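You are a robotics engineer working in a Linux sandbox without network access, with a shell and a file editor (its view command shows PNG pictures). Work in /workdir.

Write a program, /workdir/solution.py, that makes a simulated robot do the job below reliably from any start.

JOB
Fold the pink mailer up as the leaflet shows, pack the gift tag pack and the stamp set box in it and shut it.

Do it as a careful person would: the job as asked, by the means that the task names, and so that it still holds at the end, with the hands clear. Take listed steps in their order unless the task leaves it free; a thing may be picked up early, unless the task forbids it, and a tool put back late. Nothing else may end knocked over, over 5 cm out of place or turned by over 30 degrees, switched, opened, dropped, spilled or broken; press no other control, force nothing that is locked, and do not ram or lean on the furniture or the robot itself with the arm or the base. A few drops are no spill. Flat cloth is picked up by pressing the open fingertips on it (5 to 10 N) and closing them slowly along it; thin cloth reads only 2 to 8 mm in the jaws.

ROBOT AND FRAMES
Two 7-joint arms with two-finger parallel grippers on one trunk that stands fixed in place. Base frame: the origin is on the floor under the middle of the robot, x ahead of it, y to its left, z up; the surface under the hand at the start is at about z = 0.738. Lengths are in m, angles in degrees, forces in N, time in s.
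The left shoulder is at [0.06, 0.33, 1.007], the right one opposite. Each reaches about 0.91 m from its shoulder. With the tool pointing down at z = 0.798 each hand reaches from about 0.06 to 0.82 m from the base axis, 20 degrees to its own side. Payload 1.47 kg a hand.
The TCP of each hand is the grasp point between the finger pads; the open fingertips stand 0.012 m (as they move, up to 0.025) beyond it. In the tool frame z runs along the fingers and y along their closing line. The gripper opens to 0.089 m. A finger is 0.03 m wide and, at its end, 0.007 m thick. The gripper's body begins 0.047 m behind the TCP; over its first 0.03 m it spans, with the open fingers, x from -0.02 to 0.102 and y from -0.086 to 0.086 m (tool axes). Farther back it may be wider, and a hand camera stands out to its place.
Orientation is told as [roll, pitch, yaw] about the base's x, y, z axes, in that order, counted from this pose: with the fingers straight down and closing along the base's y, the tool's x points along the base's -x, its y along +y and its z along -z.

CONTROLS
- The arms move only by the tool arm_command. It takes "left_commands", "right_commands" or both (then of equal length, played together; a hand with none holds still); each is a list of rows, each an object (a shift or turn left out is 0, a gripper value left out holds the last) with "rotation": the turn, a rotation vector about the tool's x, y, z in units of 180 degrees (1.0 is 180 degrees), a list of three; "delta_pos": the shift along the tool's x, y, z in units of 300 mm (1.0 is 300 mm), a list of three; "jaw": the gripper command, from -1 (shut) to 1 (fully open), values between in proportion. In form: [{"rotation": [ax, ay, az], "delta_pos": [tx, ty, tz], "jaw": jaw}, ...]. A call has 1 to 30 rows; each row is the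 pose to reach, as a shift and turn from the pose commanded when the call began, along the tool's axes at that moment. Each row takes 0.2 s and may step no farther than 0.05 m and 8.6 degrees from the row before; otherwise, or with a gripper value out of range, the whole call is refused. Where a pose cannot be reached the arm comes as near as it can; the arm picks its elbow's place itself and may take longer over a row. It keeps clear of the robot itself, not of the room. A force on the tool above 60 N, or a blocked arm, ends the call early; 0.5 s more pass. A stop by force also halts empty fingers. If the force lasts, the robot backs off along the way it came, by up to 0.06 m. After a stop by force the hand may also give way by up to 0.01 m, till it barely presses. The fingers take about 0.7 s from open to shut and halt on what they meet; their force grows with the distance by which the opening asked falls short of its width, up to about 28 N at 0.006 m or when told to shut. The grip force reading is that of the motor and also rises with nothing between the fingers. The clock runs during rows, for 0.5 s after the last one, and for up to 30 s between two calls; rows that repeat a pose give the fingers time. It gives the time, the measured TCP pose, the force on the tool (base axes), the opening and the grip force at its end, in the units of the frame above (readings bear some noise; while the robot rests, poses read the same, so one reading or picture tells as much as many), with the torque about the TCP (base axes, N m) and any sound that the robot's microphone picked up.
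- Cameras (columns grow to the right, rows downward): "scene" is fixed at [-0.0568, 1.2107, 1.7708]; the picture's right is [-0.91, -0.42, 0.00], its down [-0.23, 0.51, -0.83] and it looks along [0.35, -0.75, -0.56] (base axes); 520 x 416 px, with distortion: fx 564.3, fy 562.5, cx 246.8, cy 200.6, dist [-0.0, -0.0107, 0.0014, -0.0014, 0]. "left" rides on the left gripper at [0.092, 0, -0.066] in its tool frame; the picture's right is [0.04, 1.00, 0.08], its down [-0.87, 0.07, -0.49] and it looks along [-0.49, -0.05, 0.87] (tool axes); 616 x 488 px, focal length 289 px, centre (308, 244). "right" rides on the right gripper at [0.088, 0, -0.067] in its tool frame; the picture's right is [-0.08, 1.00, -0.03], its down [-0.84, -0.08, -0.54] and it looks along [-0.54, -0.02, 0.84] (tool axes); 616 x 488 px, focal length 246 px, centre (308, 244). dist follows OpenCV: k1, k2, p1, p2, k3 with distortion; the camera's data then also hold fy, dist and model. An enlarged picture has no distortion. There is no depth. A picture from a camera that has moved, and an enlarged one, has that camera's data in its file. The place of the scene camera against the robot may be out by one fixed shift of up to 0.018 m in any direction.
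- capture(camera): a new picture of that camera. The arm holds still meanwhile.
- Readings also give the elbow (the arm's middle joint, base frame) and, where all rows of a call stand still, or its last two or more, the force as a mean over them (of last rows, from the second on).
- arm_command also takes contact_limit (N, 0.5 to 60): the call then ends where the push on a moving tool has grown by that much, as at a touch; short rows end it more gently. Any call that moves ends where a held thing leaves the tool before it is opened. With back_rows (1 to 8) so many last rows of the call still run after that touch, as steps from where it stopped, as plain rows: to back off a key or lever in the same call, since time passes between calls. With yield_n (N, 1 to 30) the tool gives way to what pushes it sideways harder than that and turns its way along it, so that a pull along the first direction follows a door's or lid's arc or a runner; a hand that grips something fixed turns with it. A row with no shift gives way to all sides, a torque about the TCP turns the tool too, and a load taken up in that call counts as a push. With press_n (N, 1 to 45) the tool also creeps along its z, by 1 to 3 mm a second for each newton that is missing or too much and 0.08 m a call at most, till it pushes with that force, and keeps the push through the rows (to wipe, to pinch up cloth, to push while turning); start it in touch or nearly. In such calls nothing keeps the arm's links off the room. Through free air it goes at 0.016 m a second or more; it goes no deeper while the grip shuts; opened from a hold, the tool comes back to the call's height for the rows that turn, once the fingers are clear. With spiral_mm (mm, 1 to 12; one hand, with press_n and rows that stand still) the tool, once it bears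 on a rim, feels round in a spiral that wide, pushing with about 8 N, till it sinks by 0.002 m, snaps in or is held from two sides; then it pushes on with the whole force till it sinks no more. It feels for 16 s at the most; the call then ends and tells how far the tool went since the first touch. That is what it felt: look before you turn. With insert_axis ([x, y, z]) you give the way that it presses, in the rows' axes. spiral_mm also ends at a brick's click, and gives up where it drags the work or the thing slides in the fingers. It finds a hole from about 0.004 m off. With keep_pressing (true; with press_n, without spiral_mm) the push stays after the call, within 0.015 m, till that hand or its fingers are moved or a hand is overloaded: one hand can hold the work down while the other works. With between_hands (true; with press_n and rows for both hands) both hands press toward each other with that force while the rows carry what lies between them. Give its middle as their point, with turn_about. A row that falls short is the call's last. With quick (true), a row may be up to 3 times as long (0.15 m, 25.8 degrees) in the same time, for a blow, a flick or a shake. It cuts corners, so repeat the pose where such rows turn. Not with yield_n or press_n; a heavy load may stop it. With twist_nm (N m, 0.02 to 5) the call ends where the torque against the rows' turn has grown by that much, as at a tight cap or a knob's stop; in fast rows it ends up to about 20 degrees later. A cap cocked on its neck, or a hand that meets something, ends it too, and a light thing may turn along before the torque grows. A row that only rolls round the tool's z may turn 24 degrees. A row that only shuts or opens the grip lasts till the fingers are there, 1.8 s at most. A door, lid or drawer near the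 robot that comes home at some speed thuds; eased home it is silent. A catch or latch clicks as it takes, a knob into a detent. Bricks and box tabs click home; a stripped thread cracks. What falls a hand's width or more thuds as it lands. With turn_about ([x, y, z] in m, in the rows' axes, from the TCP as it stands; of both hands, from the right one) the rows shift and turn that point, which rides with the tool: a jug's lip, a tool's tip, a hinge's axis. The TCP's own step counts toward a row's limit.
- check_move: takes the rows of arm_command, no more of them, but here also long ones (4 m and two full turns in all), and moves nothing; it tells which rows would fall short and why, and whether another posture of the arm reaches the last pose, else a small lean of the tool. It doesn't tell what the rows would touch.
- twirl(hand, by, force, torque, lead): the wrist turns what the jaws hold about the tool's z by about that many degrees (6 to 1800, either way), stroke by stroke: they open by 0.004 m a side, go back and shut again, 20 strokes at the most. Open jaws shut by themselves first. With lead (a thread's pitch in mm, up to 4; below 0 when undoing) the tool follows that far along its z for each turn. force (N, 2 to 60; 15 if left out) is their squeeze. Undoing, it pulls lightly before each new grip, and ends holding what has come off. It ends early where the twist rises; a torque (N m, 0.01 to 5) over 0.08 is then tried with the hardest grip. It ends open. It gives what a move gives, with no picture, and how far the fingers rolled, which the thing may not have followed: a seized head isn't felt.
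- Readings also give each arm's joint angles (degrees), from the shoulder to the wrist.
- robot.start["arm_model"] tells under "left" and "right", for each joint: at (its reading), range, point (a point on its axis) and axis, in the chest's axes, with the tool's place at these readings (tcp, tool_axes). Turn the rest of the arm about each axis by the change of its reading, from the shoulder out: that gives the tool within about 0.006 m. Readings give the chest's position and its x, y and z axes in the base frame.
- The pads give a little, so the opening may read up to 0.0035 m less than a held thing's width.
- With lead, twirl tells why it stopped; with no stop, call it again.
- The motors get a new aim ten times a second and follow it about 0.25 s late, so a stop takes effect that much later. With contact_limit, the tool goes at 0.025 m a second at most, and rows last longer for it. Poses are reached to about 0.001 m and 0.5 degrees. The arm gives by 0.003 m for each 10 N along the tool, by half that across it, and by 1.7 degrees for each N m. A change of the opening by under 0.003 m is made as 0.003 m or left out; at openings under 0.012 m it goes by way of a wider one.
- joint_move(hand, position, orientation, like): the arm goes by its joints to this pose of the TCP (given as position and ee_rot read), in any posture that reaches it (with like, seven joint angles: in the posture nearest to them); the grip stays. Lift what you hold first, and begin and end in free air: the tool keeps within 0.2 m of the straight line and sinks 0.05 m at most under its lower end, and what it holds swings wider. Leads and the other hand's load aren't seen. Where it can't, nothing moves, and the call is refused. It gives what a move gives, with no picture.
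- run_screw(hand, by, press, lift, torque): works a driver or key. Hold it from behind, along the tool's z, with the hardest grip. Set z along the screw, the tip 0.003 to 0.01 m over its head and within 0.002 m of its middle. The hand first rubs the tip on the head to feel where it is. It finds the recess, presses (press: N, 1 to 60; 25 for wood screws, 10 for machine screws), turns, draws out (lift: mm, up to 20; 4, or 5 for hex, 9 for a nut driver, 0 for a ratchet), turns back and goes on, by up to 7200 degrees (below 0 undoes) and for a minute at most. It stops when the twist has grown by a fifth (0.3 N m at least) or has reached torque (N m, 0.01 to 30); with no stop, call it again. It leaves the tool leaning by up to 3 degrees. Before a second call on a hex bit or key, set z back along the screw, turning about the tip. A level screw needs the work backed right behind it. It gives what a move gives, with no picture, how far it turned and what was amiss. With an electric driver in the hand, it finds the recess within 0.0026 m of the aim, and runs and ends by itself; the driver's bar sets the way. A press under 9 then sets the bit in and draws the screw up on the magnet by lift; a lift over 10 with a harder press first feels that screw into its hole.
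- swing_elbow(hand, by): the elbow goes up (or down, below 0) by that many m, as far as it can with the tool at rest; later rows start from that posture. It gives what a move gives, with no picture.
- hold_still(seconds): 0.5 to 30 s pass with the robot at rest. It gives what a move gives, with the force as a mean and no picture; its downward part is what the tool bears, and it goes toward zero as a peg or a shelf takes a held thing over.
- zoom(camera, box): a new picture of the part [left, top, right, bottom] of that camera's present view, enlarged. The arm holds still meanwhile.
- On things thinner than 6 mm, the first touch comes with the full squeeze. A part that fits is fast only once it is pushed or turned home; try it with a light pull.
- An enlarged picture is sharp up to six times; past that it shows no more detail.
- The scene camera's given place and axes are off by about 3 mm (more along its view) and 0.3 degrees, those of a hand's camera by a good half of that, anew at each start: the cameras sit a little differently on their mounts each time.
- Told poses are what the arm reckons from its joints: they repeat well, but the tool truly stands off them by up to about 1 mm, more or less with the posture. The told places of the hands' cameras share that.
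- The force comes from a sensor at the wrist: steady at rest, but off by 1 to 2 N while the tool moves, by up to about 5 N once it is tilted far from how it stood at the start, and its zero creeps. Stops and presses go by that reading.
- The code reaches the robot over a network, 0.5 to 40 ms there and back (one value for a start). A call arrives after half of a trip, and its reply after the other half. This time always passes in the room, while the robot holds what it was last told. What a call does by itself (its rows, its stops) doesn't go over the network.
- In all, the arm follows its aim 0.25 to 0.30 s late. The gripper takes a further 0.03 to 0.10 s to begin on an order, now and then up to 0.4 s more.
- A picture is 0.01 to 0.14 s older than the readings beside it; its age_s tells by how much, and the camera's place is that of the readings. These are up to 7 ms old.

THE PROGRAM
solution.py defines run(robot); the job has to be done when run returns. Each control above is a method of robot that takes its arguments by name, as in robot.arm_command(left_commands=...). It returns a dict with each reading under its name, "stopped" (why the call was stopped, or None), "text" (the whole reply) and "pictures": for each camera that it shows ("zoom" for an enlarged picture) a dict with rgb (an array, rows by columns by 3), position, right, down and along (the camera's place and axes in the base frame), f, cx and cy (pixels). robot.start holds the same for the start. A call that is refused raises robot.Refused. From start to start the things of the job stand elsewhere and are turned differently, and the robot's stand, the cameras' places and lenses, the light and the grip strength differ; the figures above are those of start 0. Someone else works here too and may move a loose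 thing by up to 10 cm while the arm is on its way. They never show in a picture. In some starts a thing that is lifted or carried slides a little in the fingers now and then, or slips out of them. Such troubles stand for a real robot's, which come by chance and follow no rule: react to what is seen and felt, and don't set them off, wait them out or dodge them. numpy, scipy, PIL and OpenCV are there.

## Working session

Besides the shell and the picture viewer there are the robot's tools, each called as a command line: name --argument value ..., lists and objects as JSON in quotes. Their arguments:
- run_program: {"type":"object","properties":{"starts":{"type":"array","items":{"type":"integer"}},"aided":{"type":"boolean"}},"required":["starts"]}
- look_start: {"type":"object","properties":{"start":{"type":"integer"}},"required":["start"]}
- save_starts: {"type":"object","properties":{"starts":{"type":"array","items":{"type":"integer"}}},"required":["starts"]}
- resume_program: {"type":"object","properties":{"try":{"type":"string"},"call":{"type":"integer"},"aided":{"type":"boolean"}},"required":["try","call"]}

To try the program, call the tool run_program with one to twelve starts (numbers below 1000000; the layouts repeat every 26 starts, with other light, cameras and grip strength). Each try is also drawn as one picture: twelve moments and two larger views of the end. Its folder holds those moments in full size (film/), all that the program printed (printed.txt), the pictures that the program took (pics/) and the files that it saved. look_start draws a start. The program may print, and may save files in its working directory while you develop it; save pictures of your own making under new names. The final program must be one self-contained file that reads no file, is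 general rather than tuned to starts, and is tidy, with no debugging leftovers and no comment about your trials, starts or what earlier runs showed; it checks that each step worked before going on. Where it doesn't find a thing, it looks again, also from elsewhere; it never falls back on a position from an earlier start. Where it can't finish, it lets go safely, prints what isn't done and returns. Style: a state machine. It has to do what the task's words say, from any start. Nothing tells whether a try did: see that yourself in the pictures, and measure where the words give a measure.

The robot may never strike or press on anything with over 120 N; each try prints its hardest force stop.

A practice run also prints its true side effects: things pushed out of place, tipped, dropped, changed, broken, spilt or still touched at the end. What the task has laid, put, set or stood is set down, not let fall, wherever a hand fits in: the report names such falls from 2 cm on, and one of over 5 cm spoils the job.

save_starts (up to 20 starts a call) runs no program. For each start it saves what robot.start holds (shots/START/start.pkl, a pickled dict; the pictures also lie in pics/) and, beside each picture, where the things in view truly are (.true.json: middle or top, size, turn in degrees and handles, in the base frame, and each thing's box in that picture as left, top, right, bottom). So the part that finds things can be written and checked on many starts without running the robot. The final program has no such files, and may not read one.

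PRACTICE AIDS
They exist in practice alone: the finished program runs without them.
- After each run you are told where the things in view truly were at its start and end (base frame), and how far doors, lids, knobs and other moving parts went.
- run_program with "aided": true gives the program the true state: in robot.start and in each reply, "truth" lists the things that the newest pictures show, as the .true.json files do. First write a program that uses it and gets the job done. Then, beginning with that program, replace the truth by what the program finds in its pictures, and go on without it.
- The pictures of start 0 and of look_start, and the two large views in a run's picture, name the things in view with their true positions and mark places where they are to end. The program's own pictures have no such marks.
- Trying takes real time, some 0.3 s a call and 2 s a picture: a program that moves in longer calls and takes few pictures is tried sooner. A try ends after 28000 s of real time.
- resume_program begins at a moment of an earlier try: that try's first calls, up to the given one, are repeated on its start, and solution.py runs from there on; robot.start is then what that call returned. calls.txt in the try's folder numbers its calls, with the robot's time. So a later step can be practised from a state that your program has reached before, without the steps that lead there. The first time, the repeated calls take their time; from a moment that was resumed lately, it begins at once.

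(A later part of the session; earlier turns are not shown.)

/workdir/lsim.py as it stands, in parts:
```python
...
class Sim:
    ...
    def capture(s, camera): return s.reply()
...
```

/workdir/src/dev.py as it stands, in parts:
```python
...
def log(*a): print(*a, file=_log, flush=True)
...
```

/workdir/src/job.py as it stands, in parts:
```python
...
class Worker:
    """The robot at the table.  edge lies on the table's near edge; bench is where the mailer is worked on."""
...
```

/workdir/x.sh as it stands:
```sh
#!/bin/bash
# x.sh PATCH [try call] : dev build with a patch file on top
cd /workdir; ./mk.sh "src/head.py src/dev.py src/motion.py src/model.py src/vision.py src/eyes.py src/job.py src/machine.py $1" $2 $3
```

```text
truly, parts that move: pink mailer lid turns from 90 (shut) to 0 (open) degrees: -0 at the start, -2.1 to 91.3 on the way, 91.3 at the end; pink mailer tuck flap turns from 90 (shut) to 0 (open) degrees: -0 at the start, -0 to 121.2 on the way, 88.3 at the end; pink mailer right lid wing turns from 90 (shut) to 0 (open) degrees: 0 at the start, 0 to 164.9 on the way, 93.6 at the end; pink mailer back wall turns from 90 (shut) to 0 (open) degrees: -0 at the start, -0 to 148.3 on the way, 91.2 at the end; pink mailer right back ear turns from 90 (shut) to 0 (open) degrees: 0 at the start, -27.9 to 148.5 on the way, 89.5 at the end; pink mailer left lid wing turns from 90 (shut) to 0 (open) degrees: 0 at the start, 0 to 163.3 on the way, 93.4 at the end; pink mailer right front ear turns from 90 (shut) to 0 (open) degrees: -0 at the start, -34.9 to 152.2 on the way, 89.5 at the end; pink mailer left back ear turns from 90 (shut) to 0 (open) degrees: 0 at the start, -27.9 to 144.5 on the way, 89.5 at the end
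The mailer is folded, packed and shut.

start 95: the program ran to its end; ended at 398 s after 289 calls; force stops 0; side effects: none; picture: runs/082_start95/film.png
truly, at the start (base frame, m): pink mailer middle [0.59, 0.117, 0.746], turned -159.0 degrees; gift tag pack middle [0.55, 0.389, 0.753], turned 60.0 degrees; pink mailer inside top [0.591, 0.113, 0.747], turned -159.0 degrees; stamp set box middle [0.598, -0.204, 0.753], turned -79.0 degrees; pink mailer front wall middle [0.56, 0.195, 0.746], turned to 0.0 degrees (shut 90.0, open 0.0); water mister middle [0.414, 0.534, 0.857], turned -112.0 degrees; pink mailer right front ear middle [0.459, 0.156, 0.746], turned to -0.0 degrees (shut 90.0, open 0.0); pink mailer right inner wall middle [0.416, 0.05, 0.746], turned to 0.0 degrees (shut 90.0, open 0.0); pink mailer right wall top middle [0.447, 0.062, 0.746], turned to 0.0 degrees (shut 90.0, open 0.0); pink mailer right back ear middle [0.518, 0.0, 0.746], turned to 0.0 degrees (shut 90.0, open 0.0); pink mailer left front ear middle [0.662, 0.233, 0.746], turned to -0.0 degrees (shut 90.0, open 0.0); pink mailer right outer wall middle [0.479, 0.074, 0.746], turned to -0.0 degrees (shut 90.0, open 0.0); pink mailer right lid wing middle [0.557, -0.076, 0.746], turned to 0.0 degrees (shut 90.0, open 0.0); pink mailer left outer wall middle [0.701, 0.159, 0.746], turned to -0.0 degrees (shut 90.0, open 0.0); plastic cup middle [0.58, 0.575, 0.794], turned 42.0 degrees; pink mailer left wall top middle [0.733, 0.171, 0.746], turned to 0.0 degrees (shut 90.0, open 0.0)
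truly, at the end (base frame, m): pink mailer middle [0.511, 0.023, 0.746], turned 104.0 degrees; gift tag pack middle [0.55, 0.389, 0.753], turned 60.0 degrees; pink mailer inside top [0.507, 0.022, 0.747], turned 104.0 degrees; stamp set box middle [0.607, -0.23, 0.753], turned -73.0 degrees; pink mailer tuck flap middle [0.439, 0.005, 0.937], turned to 1.1 degrees (shut 90.0, open 0.0); pink mailer left lid wing middle [0.471, -0.09, 0.859], turned to 0.1 degrees (shut 90.0, open 0.0); pink mailer lid middle [0.447, 0.006, 0.859], turned to 0.7 degrees (shut 90.0, open 0.0); pink mailer right lid wing middle [0.423, 0.103, 0.859], turned to 1.3 degrees (shut 90.0, open 0.0); pink mailer left front ear middle [0.563, -0.054, 0.776], turned to 84.3 degrees (shut 90.0, open 0.0); pink mailer front wall middle [0.565, 0.036, 0.776], turned to 87.5 degrees (shut 90.0, open 0.0); pink mailer left back ear middle [0.5, -0.072, 0.777], turned to 79.1 degrees (shut 90.0, open 0.0); pink mailer left outer wall middle [0.54, -0.093, 0.746], turned to 0.0 degrees (shut 90.0, open 0.0); pink mailer back wall middle [0.455, 0.009, 0.776], turned to 83.3 degrees (shut 90.0, open 0.0); pink mailer left wall top middle [0.548, -0.126, 0.746], turned to 0.0 degrees (shut 90.0, open 0.0); pink mailer right front ear middle [0.52, 0.122, 0.776], turned to 68.4 degrees (shut 90.0, open 0.0); pink mailer left inner wall middle [0.557, -0.158, 0.746], turned to 0.2 degrees (shut 90.0, open 0.0)
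truly, parts that move: pink mailer front wall turns from 90 (shut) to 0 (open) degrees: 0 at the start, 0 to 147.3 on the way, 87.5 at the end; pink mailer right front ear turns from 90 (shut) to 0 (open) degrees: -0 at the start, -29.1 to 154.4 on the way, 68.4 at the end; pink mailer right inner wall turns from 90 (shut) to 0 (open) degrees: 0 at the start, 0 to 1 on the way, 1 at the end; pink mailer right wall top turns from 90 (shut) to 0 (open) degrees: 0 at the start, 0 to 0.9 on the way, 0.9 at the end; pink mailer right back ear turns from 90 (shut) to 0 (open) degrees: 0 at the start, -27.9 to 147.6 on the way, 66.8 at the end; pink mailer left front ear turns from 90 (shut) to 0 (open) degrees: -0 at the start, -29.1 to 152 on the way, 84.3 at the end; pink mailer right outer wall turns from 90 (shut) to 0 (open) degrees: -0 at the start, -0 to 0.7 on the way, 0.3 at the end; pink mailer right lid wing turns from 90 (shut) to 0 (open) degrees: 0 at the start, 0 to 1.3 on the way, 1.3 at the end
While rolling the side walls: the mailer has been moved
While rolling the side walls: the mailer has been moved
While rolling the side walls: the mailer has been moved
While rolling the side walls: the mailer has been moved
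While rolling the side walls: the mailer has been moved
While rolling the side walls: the mailer has been moved
Not done: rolling the side walls, packing the items, folding the tuck flap and the wings, shutting the lid

start 96: the program ran to its end; ended at 440 s after 302 calls; force stops 0; side effects: none; picture: runs/082_start96/film.png
truly, at the start (base frame, m): pink mailer middle [0.623, 0.039, 0.744], turned 172.0 degrees; gift tag pack middle [0.541, 0.344, 0.751], turned 83.0 degrees; pink mailer inside top [0.622, 0.035, 0.745], turned 172.0 degrees; stamp set box middle [0.57, -0.285, 0.751], turned -12.0 degrees; pink mailer right front ear middle [0.527, 0.136, 0.744], turned to -0.0 degrees (shut 90.0, open 0.0); pink mailer right inner wall middle [0.438, 0.065, 0.744], turned to 0.0 degrees (shut 90.0, open 0.0); pink mailer right lid wing middle [0.501, -0.113, 0.744], turned to 0.0 degrees (shut 90.0, open 0.0); pink mailer right wall top middle [0.471, 0.06, 0.744], turned to 0.0 degrees (shut 90.0, open 0.0); pink mailer right back ear middle [0.504, -0.028, 0.744], turned to 0.0 degrees (shut 90.0, open 0.0); pink mailer right outer wall middle [0.505, 0.056, 0.744], turned to -0.0 degrees (shut 90.0, open 0.0); pink mailer front wall middle [0.635, 0.122, 0.744], turned to 0.0 degrees (shut 90.0, open 0.0); pink mailer lid middle [0.599, -0.127, 0.744], turned to -0.0 degrees (shut 90.0, open 0.0); pink mailer tuck flap middle [0.588, -0.205, 0.744], turned to -0.0 degrees (shut 90.0, open 0.0); pink mailer back wall middle [0.611, -0.045, 0.744], turned to -0.0 degrees (shut 90.0, open 0.0)
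truly, at the end (base frame, m): pink mailer left wall top middle [0.535, -0.111, 0.805], turned to 91.6 degrees (shut 90.0, open 0.0); pink mailer right wall top middle [0.506, 0.057, 0.805], turned to 91.7 degrees (shut 90.0, open 0.0); pink mailer left lid wing middle [0.533, -0.102, 0.78], turned to 91.4 degrees (shut 90.0, open 0.0); pink mailer left outer wall middle [0.536, -0.114, 0.775], turned to 89.6 degrees (shut 90.0, open 0.0); pink mailer right lid wing middle [0.507, 0.048, 0.78], turned to 93.7 degrees (shut 90.0, open 0.0); pink mailer right outer wall middle [0.506, 0.061, 0.775], turned to 89.6 degrees (shut 90.0, open 0.0); pink mailer left inner wall middle [0.534, -0.107, 0.775], turned to 87.8 degrees (shut 90.0, open 0.0); pink mailer right inner wall middle [0.507, 0.054, 0.775], turned to 87.7 degrees (shut 90.0, open 0.0); pink mailer lid middle [0.52, -0.027, 0.802], turned to 91.4 degrees (shut 90.0, open 0.0); pink mailer front wall middle [0.574, -0.017, 0.774], turned to 89.3 degrees (shut 90.0, open 0.0); pink mailer back wall middle [0.468, -0.036, 0.774], turned to 91.1 degrees (shut 90.0, open 0.0)
truly, parts that move: pink mailer right front ear turns from 90 (shut) to 0 (open) degrees: -0 at the start, -27.9 to 150.4 on the way, 89.5 at the end; pink mailer right inner wall turns from 90 (shut) to 0 (open) degrees: 0 at the start, 0 to 105.4 on the way, 87.7 at the end; pink mailer right lid wing turns from 90 (shut) to 0 (open) degrees: 0 at the start, 0 to 163.7 on the way, 93.7 at the end; pink mailer right wall top turns from 90 (shut) to 0 (open) degrees: 0 at the start, -0.4 to 99.1 on the way, 91.7 at the end; pink mailer right back ear turns from 90 (shut) to 0 (open) degrees: 0 at the start, -24.9 to 146.9 on the way,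 89.5 at the end; pink mailer right outer wall turns from 90 (shut) to 0 (open) degrees: -0 at the start, -0 to 90.4 on the way, 89.6 at the end; pink mailer front wall turns from 90 (shut) to 0 (open) degrees: 0 at the start, 0 to 147 on the way, 89.3 at the end; pink mailer lid turns from 90 (shut) to 0 (open) degrees: -0 at the start, -2 to 91.4 on the way, 91.4 at the end
The mailer is folded, packed and shut.

start 97: the program ran to its end; ended at 472 s after 315 calls; force stops 0; side effects: none; picture: runs/082_start97/film.png
truly, at the start (base frame, m): pink mailer middle [0.545, 0.109, 0.745], turned -27.0 degrees; gift tag pack middle [0.558, 0.473, 0.753], turned -79.0 degrees; pink mailer inside top [0.547, 0.113, 0.747], turned -27.0 degrees; stamp set box middle [0.538, -0.158, 0.752], turned 70.0 degrees; pink mailer left inner wall middle [0.379, 0.193, 0.745], turned to 0.0 degrees (shut 90.0, open 0.0); pink mailer left wall top middle [0.409, 0.178, 0.745], turned to -0.0 degrees (shut 90.0, open 0.0); pink mailer left outer wall middle [0.439, 0.163, 0.745], turned to -0.0 degrees (shut 90.0, open 0.0); pink mailer left back ear middle [0.486, 0.232, 0.745], turned to 0.0 degrees (shut 90.0, open 0.0); pink mailer left front ear middle [0.411, 0.084, 0.745], turned to -0.0 degrees (shut 90.0, open 0.0); pink mailer front wall middle [0.507, 0.034, 0.745], turned to 0.0 degrees (shut 90.0, open 0.0); pink mailer left lid wing middle [0.532, 0.304, 0.745], turned to 0.0 degrees (shut 90.0, open 0.0); pink mailer back wall middle [0.583, 0.185, 0.745], turned to -0.0 degrees (shut 90.0, open 0.0); glue bottle middle [0.504, -0.312, 0.831], turned 101.0 degrees; pink mailer right front ear middle [0.605, -0.014, 0.745], turned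 to -0.0 degrees (shut 90.0, open 0.0); pink mailer lid middle [0.621, 0.259, 0.745], turned to -0.0 degrees (shut 90.0, open 0.0); pink mailer tuck flap middle [0.657, 0.329, 0.745], turned to -0.0 degrees (shut 90.0, open 0.0)
truly, at the end (base frame, m): pink mailer left wall top middle [0.508, 0.054, 0.806], turned to 92.8 degrees (shut 90.0, open 0.0); pink mailer right wall top middle [0.486, 0.223, 0.806], turned to 89.3 degrees (shut 90.0, open 0.0); pink mailer left lid wing middle [0.506, 0.063, 0.782], turned to 93.8 degrees (shut 90.0, open 0.0); pink mailer left outer wall middle [0.508, 0.051, 0.776], turned to 89.6 degrees (shut 90.0, open 0.0); pink mailer right lid wing middle [0.486, 0.214, 0.782], turned to 92.5 degrees (shut 90.0, open 0.0); pink mailer right outer wall middle [0.486, 0.226, 0.776], turned to 89.5 degrees (shut 90.0, open 0.0); pink mailer left inner wall middle [0.507, 0.058, 0.776], turned to 86.6 degrees (shut 90.0, open 0.0); pink mailer right inner wall middle [0.487, 0.219, 0.776], turned to 90.1 degrees (shut 90.0, open 0.0); pink mailer lid middle [0.497, 0.138, 0.804], turned to 91.3 degrees (shut 90.0, open 0.0); pink mailer front wall middle [0.551, 0.145, 0.775], turned to 89.1 degrees (shut 90.0, open 0.0); pink mailer back wall middle [0.444, 0.132, 0.776], turned to 91.2 degrees (shut 90.0, open 0.0); glue bottle middle [0.504, -0.312, 0.831], turned 101.0 degrees; water mister middle [0.435, 0.622, 0.856], turned 3.0 degrees; plastic cup middle [0.614, -0.382, 0.794], turned -33.0 degrees
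truly, parts that move: pink mailer left inner wall turns from 90 (shut) to 0 (open) degrees: 0 at the start, 0 to 105.7 on the way, 86.6 at the end; pink mailer left wall top turns from 90 (shut) to 0 (open) degrees: -0 at the start, -0.3 to 99.5 on the way, 92.8 at the end; pink mailer left outer wall turns from 90 (shut) to 0 (open) degrees: -0 at the start, -0 to 90.5 on the way, 89.6 at the end; pink mailer left back ear turns from 90 (shut) to 0 (open) degrees: 0 at the start, -34.1 to 148.6 on the way, 89.5 at the end; pink mailer left front ear turns from 90 (shut) to 0 (open) degrees: -0 at the start, -42.7 to 152.5 on the way, 89.5 at the end; pink mailer front wall turns from 90 (shut) to 0 (open) degrees: 0 at the start, 0 to 150.5 on the way, 89.1 at the end; pink mailer left lid wing turns from 90 (shut) to 0 (open) degrees: 0 at the start, 0 to 165.3 on the way, 93.8 at the end; pink mailer back wall turns from 90 (shut) to 0 (open) degrees: -0 at the start, -0 to 149.7 on the way, 91.2 at the end
While packing the items: the gift tag pack is not between the fingers
The mailer is folded, packed and shut.
```

```bash
cd /workdir
grep -v -E "arm_command$|capture$|hold_still$" runs/082_start93/calls.txt | head -20; ls runs/082_start95/pics | grep png | tail -42 | tr '\n' ' '; cat psheet.py
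```

```text
1 1.1 s swing_elbow
2 2.7 s joint_move
7 8.6 s swing_elbow
21 24.9 s swing_elbow
32 39.3 s swing_elbow
62 85.9 s swing_elbow
63 87.5 s joint_move
64 88.4 s swing_elbow
86 124.8 s swing_elbow
87 126.3 s joint_move
253 406.5 s swing_elbow
256 408.8 s swing_elbow
287 471.4 s swing_elbow
352 595.3 s swing_elbow
355 597.6 s swing_elbow
386 658.6 s swing_elbow
451 783.3 s swing_elbow
454 785.6 s swing_elbow
485 848.2 s swing_elbow
518 910.4 s swing_elbow
110_left.png 111_right.png 133_left.png 134_right.png 136_left.png 137_right.png 140_right.png 152_right.png 156_left.png 157_right.png 159_left.png 160_right.png 163_left.png 175_left.png 177_left.png 215_left.png 217_left.png 230_left.png 231_right.png 233_left.png 234_right.png 237_left.png 250_left.png 251_right.png 253_left.png 254_right.png 257_left.png 270_left.png 271_right.png 273_left.png 274_right.png 278_left.png 290_left.png 291_right.png 293_left.png 294_right.png 298_left.png 310_left.png 311_right.png 313_left.png 314_right.png 318_left.png """psheet.py RUN cols scale names... -> pics/m.png from a run's saved pictures"""
import sys, cv2, numpy as np
run, cols, sc = sys.argv[1], int(sys.argv[2]), float(sys.argv[3]); I=[]
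for n in sys.argv[4:]:
    im = cv2.resize(cv2.imread(f'/workdir/runs/{run}/pics/{n}.png'), None, fx=sc, fy=sc, interpolation=cv2.INTER_AREA); cv2.putText(im, n, (4,14), 0, .5, (0,0,255), 1); I.append(im)
while len(I) % cols: I.append(I[0]*0)
cv2.imwrite('/workdir/pics/m.png', np.vstack([np.hstack(I[i:i+cols]) for i in range(0,len(I),cols)]))
```

View /workdir/runs/082_start95/film.png

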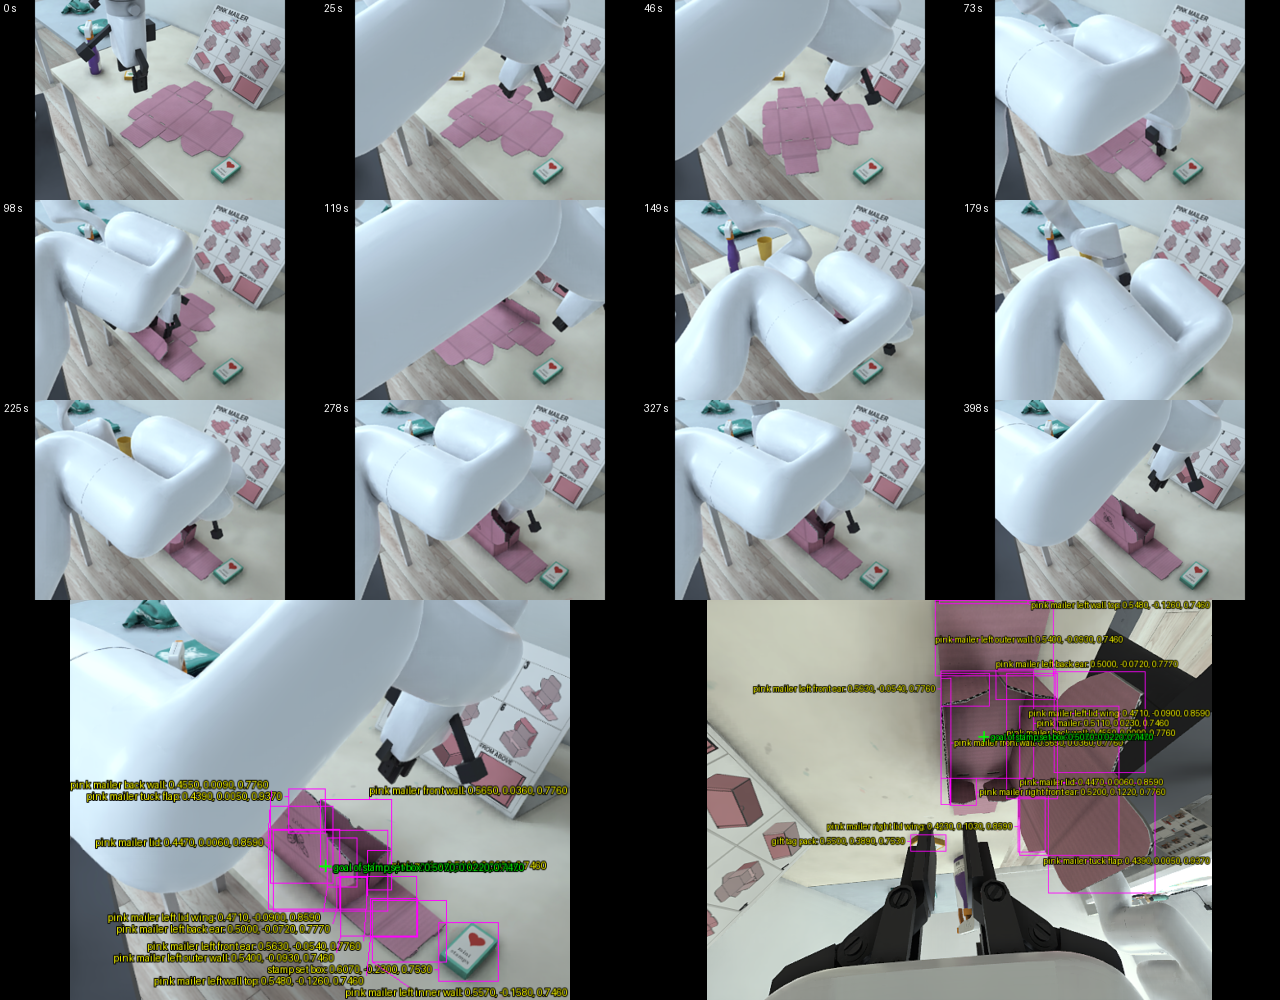

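```bash
cd /workdir && python3 psheet.py 082_start95 3 0.7 163_left 175_left 177_left 215_left 217_left 237_left; sed -n '150,240p' runs/082_start95/calls.txt | awk '{printf "%s:%s:%s ", $1,$2,substr($4,1,3)}'; cat runs/082_start95/pics/217_left.json | tr -d ' \n' | cut -c1-600
```

```text
150:220.7:arm 151:223.1:arm 152:225.1:arm 153:226.9:arm 154:228.1:arm 155:230.7:arm 156:232.9:arm 157:234.8:arm 158:237.6:arm 159:239.0:arm 160:241.8:arm 161:243.8:arm 162:246.6:arm 163:248.0:arm 164:250.8:arm 165:252.8:arm 166:255.6:arm 167:256.9:arm 168:259.7:arm 169:261.7:arm 170:264.3:arm 171:265.7:arm 172:268.5:arm 173:270.5:arm 174:273.3:arm 175:274.6:arm 176:276.4:arm 177:277.2:arm 178:278.4:arm 179:279.6:arm 180:281.1:arm 181:283.1:arm 182:283.1:cap 183:284.9:arm 184:284.9:cap 185:286.6:arm 186:287.8:arm 187:289.0:arm 188:290.1:arm 189:291.3:arm 190:292.5:arm 191:293.7:arm 192:294.9:arm 193:296.1:arm 194:297.2:arm 195:298.4:arm 196:298.5:cap 197:298.5:cap 198:300.7:arm 199:300.7:cap 200:300.8:cap 201:303.3:arm 202:304.6:arm 203:304.7:cap 204:306.5:arm 205:307.6:arm 206:308.8:arm 207:310.0:arm 208:311.2:arm 209:312.4:arm 210:313.6:arm 211:314.8:arm 212:315.9:arm 213:317.1:arm 214:318.3:arm 215:318.4:cap 216:318.4:cap 217:320.5:arm 218:320.6:cap 219:320.6:cap 220:323.2:arm 221:324.7:arm 222:324.7:cap 223:326.6:arm 224:327.8:arm 225:329.0:arm 226:330.2:arm 227:331.3:arm 228:332.5:arm 229:333.7:arm 230:334.9:arm 231:336.1:arm 232:337.3:arm 233:338.4:arm 234:338.5:cap 235:338.5:cap 236:340.6:arm 237:340.6:cap 238:340.7:cap 239:343.2:arm 240:344.6:arm {"position":[0.4571,0.2734,0.998],"right":[0.9729,0.2171,0.0795],"down":[0.1106,-0.7389,0.6647],"along":[0.2031,-0.6378,-0.7429],"f":284.7,"cx":308.0,"cy":244.0,"age_s":0.044}
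```

View /workdir/pics/m.png

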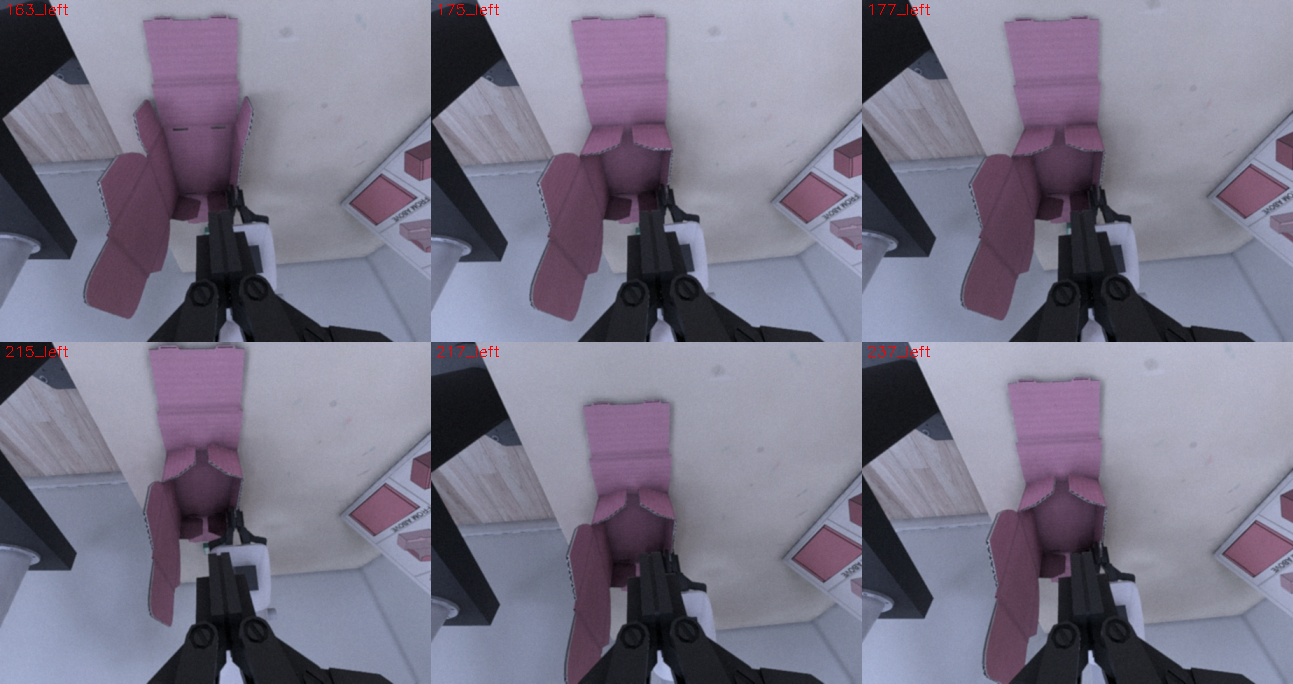

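```bash
cd /workdir && cat src/dev.py | cut -c1-220 | head -70; grep -n -A48 "def roll_side_wall" src/job.py | grep -E "st\(|log\(" | cut -c1-60,100-260; cat > /tmp/xs.py <<'EOF'
_rs = Worker.roll_side_wall; _n = [0]
def rs(self, pusher):
    _n[0] += 1
    if _n[0] > 2: raise RuntimeError('stop')
    ok = _rs(self, pusher); log('LATCHED', ok)
    if not ok or _n[0] == 2: raise RuntimeError('stop')
    return ok
Worker.roll_side_wall = rs
EOF
./x.sh /tmp/xs.py
```

```text
# ---- development only
_log = open('log.txt', 'w')
def log(*a): print(*a, file=_log, flush=True)
np.set_printoptions(precision=1, suppress=True, linewidth=200)
def truth(r): return {t['name'].replace('pink mailer ', '').replace('left', 'R').replace('right', 'left').replace('R', 'right'): t for t in r.get('truth', [])}
def short(n): return ''.join(w[0] for w in n.split()) if ' ' in n else n
_seen = {}
def angles(r, full=False):
    t = truth(r); m = t.get('pink mailer'); out = []
    if m: out.append('M(%.0f %.0f %.0f) %.0f t%d' % (*np.array(m['centre']) * 1000, wrap(m['yaw'] - 90), m['tilt']))
    for k, v in sorted(t.items()):
        if 'now' in v and (abs(v['now'] - _seen.get(k, 0)) > 1.4 or full):
            _seen[k] = v['now']; out.append(f"{short(k)}={v['now']:.0f}")
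    return ' '.join(out)
def st(job, tag, full=False):
    H = job.hands; s = f"#{CALL[0]} {H.reply['time_s']:.0f}s {tag}"
    for h in HANDS:
        A = Frame([0, 0, 0], wrap(job.frame.heading, 180)).axes; F = H.force(h) @ A; e = (H.measured(h)[0] - H.pose[h].tcp) @ A
        if np.linalg.norm(F) > 1.5 or np.linalg.norm(e) > 2: s += ' %s:F(%.0f %.0f %.0f)e(%.0f %.0f %.0f)' % (h[0].upper(), *F, *e)
        if abs(H.opening(h) - H.pose[h].jaw) > 3.5: s += ' %s:w%.1f' % (h[0].upper(), H.opening(h))
    extra = [l[:150] for l in H.reply['text'].split('\n') if l and not l.startswith(('left_', 'right_', 'chest', 'time_s', 'left joints', 'right joints', 'the forces', 'force', 'mean'))]
    extra = [e for e in extra if 'as much as was asked' not in e]
    log(s, angles(TRUTH[0] or H.reply, full), *extra)
    if HOOK: HOOK[0](tag)
HOOK = []; CALL = [0]; TRUTH = [{}]



ALL = {}
def seen(job, panels=()):
    S = job.eyes.state; m = ALL.get('pink mailer'); out = ''
    if m and m['call'] > CALL[0] - 3:
        e = (np.array([S['x'], S['y'], S['z'] + 1.6]) - np.array(m['centre']) * 1000) @ job.frame.axes; dh = wrap(S['heading'] - m['yaw'] + 90)
        if abs(e).max() > 2.4 or abs(dh) > 1.4: out += ' ERR(%.0f %.0f %.0f) %.0f' % (*e, dh)
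    for p in panels: out += ' %s=%.0f/%s' % (short(p), S[p], ('%.0f' % ALL[p]['now'] + '?' * (ALL[p]['call'] < CALL[0] - 2)) if p in ALL else '')
    if job.eyes.misfit > .08: out += ' mis%.2f' % job.eyes.misfit
    if out: log('  #%d see' % CALL[0] + out)
def seen_item(job, name, item):
    t = ALL.get(name); out = 'None' if item is None else '%s' % job.frame.from_base(item.frame.origin).round()
    if t and item: out += ' err%s %.0f t%d' % (((item.frame.origin + Z * 8.5 - np.array(t['centre']) * 1000) @ job.frame.axes).round(), wrap(item.frame.heading - t['yaw'], 90), t['tilt'])
    log('  #%d %s' % (CALL[0], name[:5]), out)
def where(e):
    import traceback; return '>'.join(f.name for f in traceback.extract_tb(e.__traceback__)[2:])
def guard(job, state, visits):
    JOB[:] = [job]
    limit = dict(SURVEY=3, LINE_UP=11, FRONT_WALL=3, BACK_WALL=4, EARS=4, SIDE_WALLS=6, PACK=6, FLAPS=5, SHUT=3, DONE=1, RECOVER=3)
    n = visits[State.RECOVER, state]
    if visits[state, state] >= limit[state.name] + 3 * n or n >= 3: raise RuntimeError('guard ' + state.name)


def arms(job):
    """how far out and how low the elbows and how near to their limits the joints came"""
    for h in HANDS:
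        Q = np.array([r[h + '_joint angles'] for r in REPLIES[6:]]); P = job.edge.from_base(np.array([r[h + '_elbow'] for r in REPLIES[6:]]) * 1000)
        log('ARM', h[0], 'u%.0f z%.0f' % ((P[:, 0] * SIDE[h]).max(), P[:, 2].min()), 'j3 %.0f j4 %.0f j5 %.0f j7 %.0f' % tuple(abs(Q).max(0)[[2, 3, 4, 6]]))
REPLIES = []; JOB = []
359-            self.go(pusher, tip(165, 110), tip(115, 78, 6, 24, 52)); st(self, 'level')
363-            self.hands.move({holder: [tipped], pusher: [lding=True); st(self, 'lifted')
365-            self.hands.move({holder: [self.wall_grip(hol]}, holding=True); st(self, 'lowered')
367-                    tip(74, 94, 36, 54), tip(60, 82, 30,evel')
371-                    pinch(55.5, 19), pinch(61, 15), stri
375-            self.go(pusher, pinch(69, 19), *[pinch(80, 2
376-            self.go(pusher, tip(82, 21, -8, 12), *[tip(821, 16, 12, 12)]); st(self, 'i')
377-            self.go(pusher, *[pinch(66, 15)] * 3); st(se
381-        self.hands.press(pusher, tip(81, 66, 0, 0), 18);rom_base(self.hands.pose[pusher].point)[2])
```

run_program --starts '[95,93]' --aided true

```text
start 95: the program ran to its end; ended at 286 s after 193 calls; force stops 0; side effects: swap box front is still touched; picture: runs/083_start95/film.png
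truly, at the start (base frame, m): pink mailer middle [0.59, 0.117, 0.746], turned -159.0 degrees; gift tag pack middle [0.55, 0.389, 0.753], turned 60.0 degrees; pink mailer inside top [0.591, 0.113, 0.747], turned -159.0 degrees; stamp set box middle [0.598, -0.204, 0.753], turned -79.0 degrees; pink mailer front wall middle [0.56, 0.195, 0.746], turned to 0.0 degrees (shut 90.0, open 0.0); water mister middle [0.414, 0.534, 0.857], turned -112.0 degrees; pink mailer right front ear middle [0.459, 0.156, 0.746], turned to -0.0 degrees (shut 90.0, open 0.0); pink mailer right inner wall middle [0.416, 0.05, 0.746], turned to 0.0 degrees (shut 90.0, open 0.0); pink mailer right wall top middle [0.447, 0.062, 0.746], turned to 0.0 degrees (shut 90.0, open 0.0); pink mailer right back ear middle [0.518, 0.0, 0.746], turned to 0.0 degrees (shut 90.0, open 0.0); pink mailer left front ear middle [0.662, 0.233, 0.746], turned to -0.0 degrees (shut 90.0, open 0.0); pink mailer right outer wall middle [0.479, 0.074, 0.746], turned to -0.0 degrees (shut 90.0, open 0.0); pink mailer right lid wing middle [0.557, -0.076, 0.746], turned to 0.0 degrees (shut 90.0, open 0.0); pink mailer left outer wall middle [0.701, 0.159, 0.746], turned to -0.0 degrees (shut 90.0, open 0.0); plastic cup middle [0.58, 0.575, 0.794], turned 42.0 degrees; pink mailer left wall top middle [0.733, 0.171, 0.746], turned to 0.0 degrees (shut 90.0, open 0.0)
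truly, at the end (base frame, m): pink mailer middle [0.49, 0.095, 0.746], turned 104.0 degrees; pink mailer inside top [0.486, 0.094, 0.748], turned 104.0 degrees; stamp set box middle [0.601, -0.21, 0.753], turned -81.0 degrees; pink mailer front wall middle [0.543, 0.108, 0.776], turned to 89.0 degrees (shut 90.0, open 0.0); pink mailer right front ear middle [0.499, 0.185, 0.776], turned to 89.5 degrees (shut 90.0, open 0.0); pink mailer right inner wall middle [0.47, 0.174, 0.777], turned to 86.5 degrees (shut 90.0, open 0.0); pink mailer right wall top middle [0.47, 0.177, 0.807], turned to 92.8 degrees (shut 90.0, open 0.0); pink mailer left lid wing middle [0.463, -0.015, 0.86], turned to 1.2 degrees (shut 90.0, open 0.0); pink mailer right outer wall middle [0.469, 0.18, 0.777], turned to 89.5 degrees (shut 90.0, open 0.0); pink mailer left wall top middle [0.511, 0.012, 0.807], turned to 92.8 degrees (shut 90.0, open 0.0); pink mailer right back ear middle [0.44, 0.17, 0.776], turned to 89.5 degrees (shut 90.0, open 0.0); pink mailer back wall middle [0.437, 0.081, 0.777], turned to 89.3 degrees (shut 90.0, open 0.0); pink mailer left outer wall middle [0.512, 0.009, 0.777], turned to 89.5 degrees (shut 90.0, open 0.0); pink mailer left inner wall middle [0.51, 0.016, 0.777], turned to 86.5 degrees (shut 90.0, open 0.0); pink mailer left front ear middle [0.541, 0.019, 0.776], turned to 89.5 degrees (shut 90.0, open 0.0); pink mailer left back ear middle [0.481, 0.005, 0.776], turned to 89.5 degrees (shut 90.0, open 0.0)
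truly, parts that move: pink mailer front wall turns from 90 (shut) to 0 (open) degrees: 0 at the start, 0 to 147 on the way, 89 at the end; pink mailer right front ear turns from 90 (shut) to 0 (open) degrees: -0 at the start, -27.9 to 153.7 on the way, 89.5 at the end; pink mailer right inner wall turns from 90 (shut) to 0 (open) degrees: 0 at the start, 0 to 103.9 on the way, 86.5 at the end; pink mailer right wall top turns from 90 (shut) to 0 (open) degrees: 0 at the start, 0 to 97.8 on the way, 92.8 at the end; pink mailer right back ear turns from 90 (shut) to 0 (open) degrees: 0 at the start, -28.2 to 148.3 on the way, 89.5 at the end; pink mailer left front ear turns from 90 (shut) to 0 (open) degrees: -0 at the start, -27.9 to 150.1 on the way, 89.5 at the end; pink mailer right outer wall turns from 90 (shut) to 0 (open) degrees: -0 at the start, -0 to 90.4 on the way, 89.5 at the end; pink mailer right lid wing turns from 90 (shut) to 0 (open) degrees: 0 at the start, 0 to 1.3 on the way, 1.3 at the end

start 93: the program ran to its end; ended at 263 s after 174 calls; force stops 0; side effects: swap box front is still touched; picture: runs/083_start93/film.png
truly, at the start (base frame, m): pink mailer middle [0.587, 0.094, 0.732], turned -73.0 degrees; gift tag pack middle [0.689, -0.17, 0.74], turned 49.0 degrees; pink mailer inside top [0.591, 0.095, 0.734], turned -73.0 degrees; stamp set box middle [0.581, 0.454, 0.74], turned 68.0 degrees; pink mailer left inner wall middle [0.533, 0.272, 0.732], turned to 0.0 degrees (shut 90.0, open 0.0); pink mailer left wall top middle [0.543, 0.24, 0.732], turned to 0.0 degrees (shut 90.0, open 0.0); pen pot middle [0.398, 0.591, 0.783], turned -39.0 degrees; pink mailer left outer wall middle [0.552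, 0.208, 0.732], turned to -0.0 degrees (shut 90.0, open 0.0); pink mailer left front ear middle [0.476, 0.174, 0.732], turned to -0.0 degrees (shut 90.0, open 0.0); pink mailer left back ear middle [0.635, 0.222, 0.732], turned to 0.0 degrees (shut 90.0, open 0.0); water mister middle [0.719, 0.588, 0.843], turned 126.0 degrees; pink mailer left lid wing middle [0.719, 0.238, 0.732], turned to 0.0 degrees (shut 90.0, open 0.0); pink mailer front wall middle [0.506, 0.07, 0.732], turned to 0.0 degrees (shut 90.0, open 0.0); pink mailer back wall middle [0.668, 0.119, 0.732], turned to -0.0 degrees (shut 90.0, open 0.0)
truly, at the end (base frame, m): pink mailer middle [0.503, 0.133, 0.733], turned 101.0 degrees; gift tag pack middle [0.693, -0.184, 0.74], turned 49.0 degrees; pink mailer inside top [0.499, 0.132, 0.734], turned 101.0 degrees; stamp set box middle [0.581, 0.454, 0.74], turned 68.0 degrees; pink mailer front wall middle [0.556, 0.144, 0.763], turned to 89.2 degrees (shut 90.0, open 0.0); pink mailer right front ear middle [0.516, 0.222, 0.762], turned to 89.5 degrees (shut 90.0, open 0.0); pink mailer right wall top middle [0.486, 0.216, 0.794], turned to 91.2 degrees (shut 90.0, open 0.0); pink mailer right inner wall middle [0.487, 0.213, 0.764], turned to 88.1 degrees (shut 90.0, open 0.0); pink mailer left lid wing middle [0.47, 0.025, 0.847], turned to 1.2 degrees (shut 90.0, open 0.0); pink mailer right outer wall middle [0.485, 0.22, 0.763], turned to 89.5 degrees (shut 90.0, open 0.0); pink mailer left wall top middle [0.52, 0.049, 0.794], turned to 92.7 degrees (shut 90.0, open 0.0); pink mailer right back ear middle [0.456, 0.21, 0.762], turned to 89.5 degrees (shut 90.0, open 0.0); pink mailer back wall middle [0.449, 0.122, 0.764], turned to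 89.2 degrees (shut 90.0, open 0.0); pink mailer left outer wall middle [0.52, 0.046, 0.763], turned to 89.5 degrees (shut 90.0, open 0.0); pink mailer left inner wall middle [0.519, 0.053, 0.763], turned to 86.6 degrees (shut 90.0, open 0.0); pink mailer left front ear middle [0.55, 0.056, 0.762], turned to 89.5 degrees (shut 90.0, open 0.0)
truly, parts that move: pink mailer left inner wall turns from 90 (shut) to 0 (open) degrees: 0 at the start, 0 to 105.5 on the way, 86.6 at the end; pink mailer left wall top turns from 90 (shut) to 0 (open) degrees: 0 at the start, -0.4 to 99.2 on the way, 92.7 at the end; pink mailer left outer wall turns from 90 (shut) to 0 (open) degrees: -0 at the start, -0 to 90.4 on the way, 89.5 at the end; pink mailer left front ear turns from 90 (shut) to 0 (open) degrees: -0 at the start, -35.7 to 153.5 on the way, 89.5 at the end; pink mailer left back ear turns from 90 (shut) to 0 (open) degrees: 0 at the start, -35.6 to 145.7 on the way, 89.5 at the end; pink mailer left lid wing turns from 90 (shut) to 0 (open) degrees: 0 at the start, 0 to 1.2 on the way, 1.2 at the end; pink mailer front wall turns from 90 (shut) to 0 (open) degrees: 0 at the start, 0 to 148.8 on the way, 89.2 at the end; pink mailer back wall turns from 90 (shut) to 0 (open) degrees: -0 at the start, -0 to 150.1 on the way, 89.2 at the end
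```

```bash
cd /workdir; grep -B3 -A4 "lifted" runs/083_start95/log.txt | cut -c1-170; for r in 082_start95 083_start95; do sed -n '136,156p' runs/$r/calls.txt | awk '{printf "%s:%.1f:%s ", $1,$2-p,substr($4,1,1); p=$2}'; echo; done; for r in 082_start93 083_start93; do sed -n '120,215p' runs/$r/calls.txt | awk '{printf "%s:%.1f%s ", $1,$2-p,substr($4,1,1); p=$2}'; echo; done; grep -v -E "s (arm_command|capture|hold_still|swing_elbow|joint_move)$" runs/082_start93/calls.txt
```

```text
  #147 see lbe=86/82 lfe=89/86
#148 219s held M(511 24 746) 14 t0 lfe=86
#151 224s lid pushed M(511 24 746) 14 t0 bw=88
#152 226s lifted M(513 24 759) 13 t9 row=8
#154 228s lowered L:F(-1 -1 -0)e(-0 -1 -1) M(513 26 746) 13 t0 fw=89 liw=8 low=23 lwt=8 row=1
#155 231s level L:F(-1 -0 2)e(1 2 2) M(513 25 746) 13 t0 bw=85 lbe=90 lfe=90 liw=12 low=90 lwt=75
#156 233s down L:F(1 1 2)e(-0 -1 -0) M(512 26 746) 13 t0 liw=60 lwt=98
#158 236s g M(513 25 746) 13 t0 liw=103 lwt=77
--
#176 258s held M(490 95 748) 14 t2
  #177 see ERR(0 1 -3) 0
#179 263s lid pushed M(490 95 748) 14 t2 bw=91
#180 265s lifted M(492 96 762) 14 t10
#182 267s lowered L:F(-1 -0 4)e(0 -0 1) M(490 94 748) 14 t2 riw=8 row=21 rwt=9
#183 270s level L:F(-1 0 3)e(-1 -0 0) R:F(2 -0 2)e(0 2 2) M(490 96 747) 14 t1 rbe=90 rfe=90 riw=11 row=90 rwt=76
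#184 272s down L:F(1 0 2)e(0 -1 0) R:F(-1 0 1)e(-2 -1 -1) M(490 95 746) 14 t0 bw=89 riw=57 rwt=99
#186 276s g M(490 95 746) 14 t1 riw=102 rwt=77
136:196.8:a 137:0.1:c 138:1.7:a 139:3.5:a 140:2.5:h 141:1.2:a 142:3.6:a 143:2.5:h 144:1.2:a 145:1.2:a 146:2.0:a 147:0.1:c 148:1.4:a 149:0.0:c 150:2.9:a 151:2.4:a 152:2.0:a 153:1.8:a 154:1.2:a 155:2.6:a 156:2.2:a 
136:198.1:a 137:0.0:c 138:1.7:a 139:3.4:a 140:2.6:h 141:1.1:a 142:3.6:a 143:2.6:h 144:1.2:a 145:1.1:a 146:2.0:a 147:0.1:c 148:1.7:a 149:0.1:c 150:2.2:a 151:2.4:a 152:2.0:a 153:1.0:a 154:1.2:a 155:2.6:a 156:2.1:a 
120:176.3a 121:2.5h 122:1.2a 123:1.2a 124:2.0a 125:0.0c 126:1.6a 127:0.0c 128:3.0a 129:2.3a 130:2.1a 131:1.8a 132:2.0a 133:2.6a 134:2.1a 135:2.0a 136:2.8a 137:1.4a 138:2.9a 139:2.0a 140:2.7a 141:1.4a 142:1.7a 143:0.8a 144:1.2a 145:1.2a 146:1.3a 147:2.0a 148:0.0c 149:2.3a 150:1.6a 151:0.0c 152:0.1c 153:2.5a 154:0.0c 155:0.1c 156:2.4a 157:1.6a 158:0.0c 159:2.9a 160:2.4a 161:2.0a 162:1.9a 163:1.1a 164:2.6a 165:2.2a 166:2.0a 167:2.9a 168:1.4a 169:1.2a 170:1.2a 171:1.1a 172:1.2a 173:1.2a 174:1.2a 175:1.1a 176:1.2a 177:1.2a 178:1.2a 179:1.1a 180:2.0a 181:1.2a 182:1.1a 183:2.0a 184:0.0c 185:0.1c 186:2.3a 187:0.0c 188:0.1c 189:3.5a 190:1.3a 191:0.1c 192:2.9a 193:2.4a 194:2.9a 195:2.2a 196:1.9a 197:2.8a 198:1.4a 199:2.8a 200:1.9a 201:2.8a 202:1.4a 203:2.8a 204:2.0a 205:2.8a 206:1.4a 207:2.7a 208:2.0a 209:2.6a 210:1.4a 211:2.7a 212:2.0a 213:3.0a 214:1.4a 215:1.8a 
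120:173.6a 121:1.9a 122:0.1c 123:1.5a 124:0.0c 125:2.8a 126:2.4a 127:2.4a 128:1.7a 129:2.0a 130:2.7a 131:2.2a 132:1.9a 133:2.8a 134:1.4a 135:2.8a 136:1.9a 137:2.7a 138:1.4a 139:1.8a 140:0.9a 141:1.2a 142:1.1a 143:1.4a 144:2.0a 145:0.0c 146:2.3a 147:1.6a 148:0.0c 149:0.1c 150:1.7a 151:0.1c 152:0.0c 153:2.5a 154:1.5a 155:0.1c 156:2.8a 157:2.4a 158:2.1a 159:1.8a 160:1.3a 161:2.6a 162:2.2a 163:2.0a 164:3.0a 165:1.4a 166:2.8a 167:1.9a 168:2.8a 169:1.4a 170:1.8a 171:0.7a 172:1.2a 173:1.2a 174:1.3a 
```

```bash
cd /workdir && cat > /tmp/peek.py <<'EOF'
def run(robot):
    r = robot.start
    print({k: r[k] for k in r if any(w in k for w in ('position', 'ee_rot', 'force', 'width', 'moment')) and 'chest' not in k})
    for c in ('scene', 'left', 'right'):
        r = robot.capture(camera=c)
        print(c, [(t['centre'], t['yaw'], t['tilt']) for t in r.get('truth', []) if t['name'] == 'pink mailer'], [(t['name'][12:], t['centre'][2], t['now']) for t in r.get('truth', []) if 'inner' in t['name'] or 'outer' in t['name']])
EOF
cp /tmp/peek.py solution.py
```

```text
(no output)
```

resume_program --try "082_start95" --call 152 --aided true

```text
start 95: the program ran to its end; ended at 225 s after 3 calls; force stops 0; side effects: swap box front is still touched; picture: runs/084_start95/film.png
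truly, at the start (base frame, m): pink mailer middle [0.59, 0.117, 0.746], turned -159.0 degrees; gift tag pack middle [0.55, 0.389, 0.753], turned 60.0 degrees; pink mailer inside top [0.591, 0.113, 0.747], turned -159.0 degrees; stamp set box middle [0.598, -0.204, 0.753], turned -79.0 degrees; pink mailer front wall middle [0.56, 0.195, 0.746], turned to 0.0 degrees (shut 90.0, open 0.0); water mister middle [0.414, 0.534, 0.857], turned -112.0 degrees; pink mailer right front ear middle [0.459, 0.156, 0.746], turned to -0.0 degrees (shut 90.0, open 0.0); pink mailer right inner wall middle [0.416, 0.05, 0.746], turned to 0.0 degrees (shut 90.0, open 0.0); pink mailer right wall top middle [0.447, 0.062, 0.746], turned to 0.0 degrees (shut 90.0, open 0.0); pink mailer right back ear middle [0.518, 0.0, 0.746], turned to 0.0 degrees (shut 90.0, open 0.0); pink mailer left front ear middle [0.662, 0.233, 0.746], turned to -0.0 degrees (shut 90.0, open 0.0); pink mailer right outer wall middle [0.479, 0.074, 0.746], turned to -0.0 degrees (shut 90.0, open 0.0); pink mailer right lid wing middle [0.557, -0.076, 0.746], turned to 0.0 degrees (shut 90.0, open 0.0); pink mailer left outer wall middle [0.701, 0.159, 0.746], turned to -0.0 degrees (shut 90.0, open 0.0); plastic cup middle [0.58, 0.575, 0.794], turned 42.0 degrees; pink mailer left wall top middle [0.733, 0.171, 0.746], turned to 0.0 degrees (shut 90.0, open 0.0)
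truly, at the end (base frame, m): pink mailer middle [0.514, 0.022, 0.752], turned 103.0 degrees; gift tag pack middle [0.55, 0.389, 0.753], turned 60.0 degrees; stamp set box middle [0.601, -0.21, 0.753], turned -80.0 degrees; pink mailer front wall middle [0.568, 0.033, 0.782], turned to 88.0 degrees (shut 90.0, open 0.0); pink mailer left front ear middle [0.564, -0.058, 0.776], turned to 84.5 degrees (shut 90.0, open 0.0); pink mailer right inner wall middle [0.471, 0.203, 0.765], turned to 0.0 degrees (shut 90.0, open 0.0); pink mailer right wall top middle [0.479, 0.171, 0.763], turned to 0.0 degrees (shut 90.0, open 0.0); pink mailer left back ear middle [0.503, -0.074, 0.776], turned to 79.2 degrees (shut 90.0, open 0.0); pink mailer left outer wall middle [0.541, -0.094, 0.746], turned to 4.0 degrees (shut 90.0, open 0.0); pink mailer back wall middle [0.46, 0.007, 0.783], turned to 86.7 degrees (shut 90.0, open 0.0); pink mailer right outer wall middle [0.486, 0.138, 0.76], turned to 0.1 degrees (shut 90.0, open 0.0); pink mailer left wall top middle [0.548, -0.127, 0.746], turned to 0.0 degrees (shut 90.0, open 0.0); pink mailer right front ear middle [0.525, 0.111, 0.788], turned to 85.9 degrees (shut 90.0, open 0.0); pink mailer lid middle [0.457, 0.001, 0.865], turned to 1.1 degrees (shut 90.0, open 0.0); pink mailer left lid wing middle [0.48, -0.096, 0.858], turned to 0.1 degrees (shut 90.0, open 0.0); pink mailer left inner wall middle [0.556, -0.159, 0.746], turned to 0.2 degrees (shut 90.0, open 0.0)
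truly, parts that move: pink mailer front wall turns from 90 (shut) to 0 (open) degrees: 0 at the start, 0 to 147.3 on the way, 88 at the end; pink mailer right front ear turns from 90 (shut) to 0 (open) degrees: -0 at the start, -29.1 to 154.4 on the way, 85.9 at the end; pink mailer right inner wall turns from 90 (shut) to 0 (open) degrees: 0 at the start, 0 to 0 on the way, 0 at the end; pink mailer right wall top turns from 90 (shut) to 0 (open) degrees: 0 at the start, 0 to 0 on the way, 0 at the end; pink mailer right back ear turns from 90 (shut) to 0 (open) degrees: 0 at the start, -27.9 to 147.6 on the way, 81.4 at the end; pink mailer left front ear turns from 90 (shut) to 0 (open) degrees: -0 at the start, -29.1 to 152 on the way, 84.5 at the end; pink mailer right outer wall turns from 90 (shut) to 0 (open) degrees: -0 at the start, -0 to 0.4 on the way, 0.1 at the end; pink mailer right lid wing turns from 90 (shut) to 0 (open) degrees: 0 at the start, 0 to 1.3 on the way, 1.3 at the end
{'left_position': [0.4613, 0.2644, 0.7732], 'left_ee_rot': [36.2, -5.0, -166.8], 'left_wrist_force': [-0.9, 0.0, 0.5], 'left_moment': [0.04, -0.09, 0.09], 'left_grip_width': 0.0, 'left_finger_force': 20.7, 'right_position': [0.5783, -0.0126, 0.8019], 'right_ee_rot': [2.4, -28.9, 102.5], 'right_wrist_force': [0.4, 0.5, 0.2], 'right_moment': [-0.11, 0.05, 0.06], 'right_grip_width': 0.0028, 'right_finger_force': 24.7}
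scene [([0.513, 0.022, 0.752], 103.0, 4)] [('right inner wall', 0.765, 0.0), ('left outer wall', 0.746, 3.9), ('right outer wall', 0.76, 0.1)]
left [([0.513, 0.022, 0.752], 103.0, 4)] [('right inner wall', 0.765, 0.0), ('left outer wall', 0.746, 4.0), ('right outer wall', 0.76, 0.1)]
right [([0.514, 0.022, 0.752], 103.0, 4)] [('right inner wall', 0.765, 0.0), ('left outer wall', 0.746, 4.0), ('right outer wall', 0.76, 0.1), ('left inner wall', 0.746, 0.2)]
```

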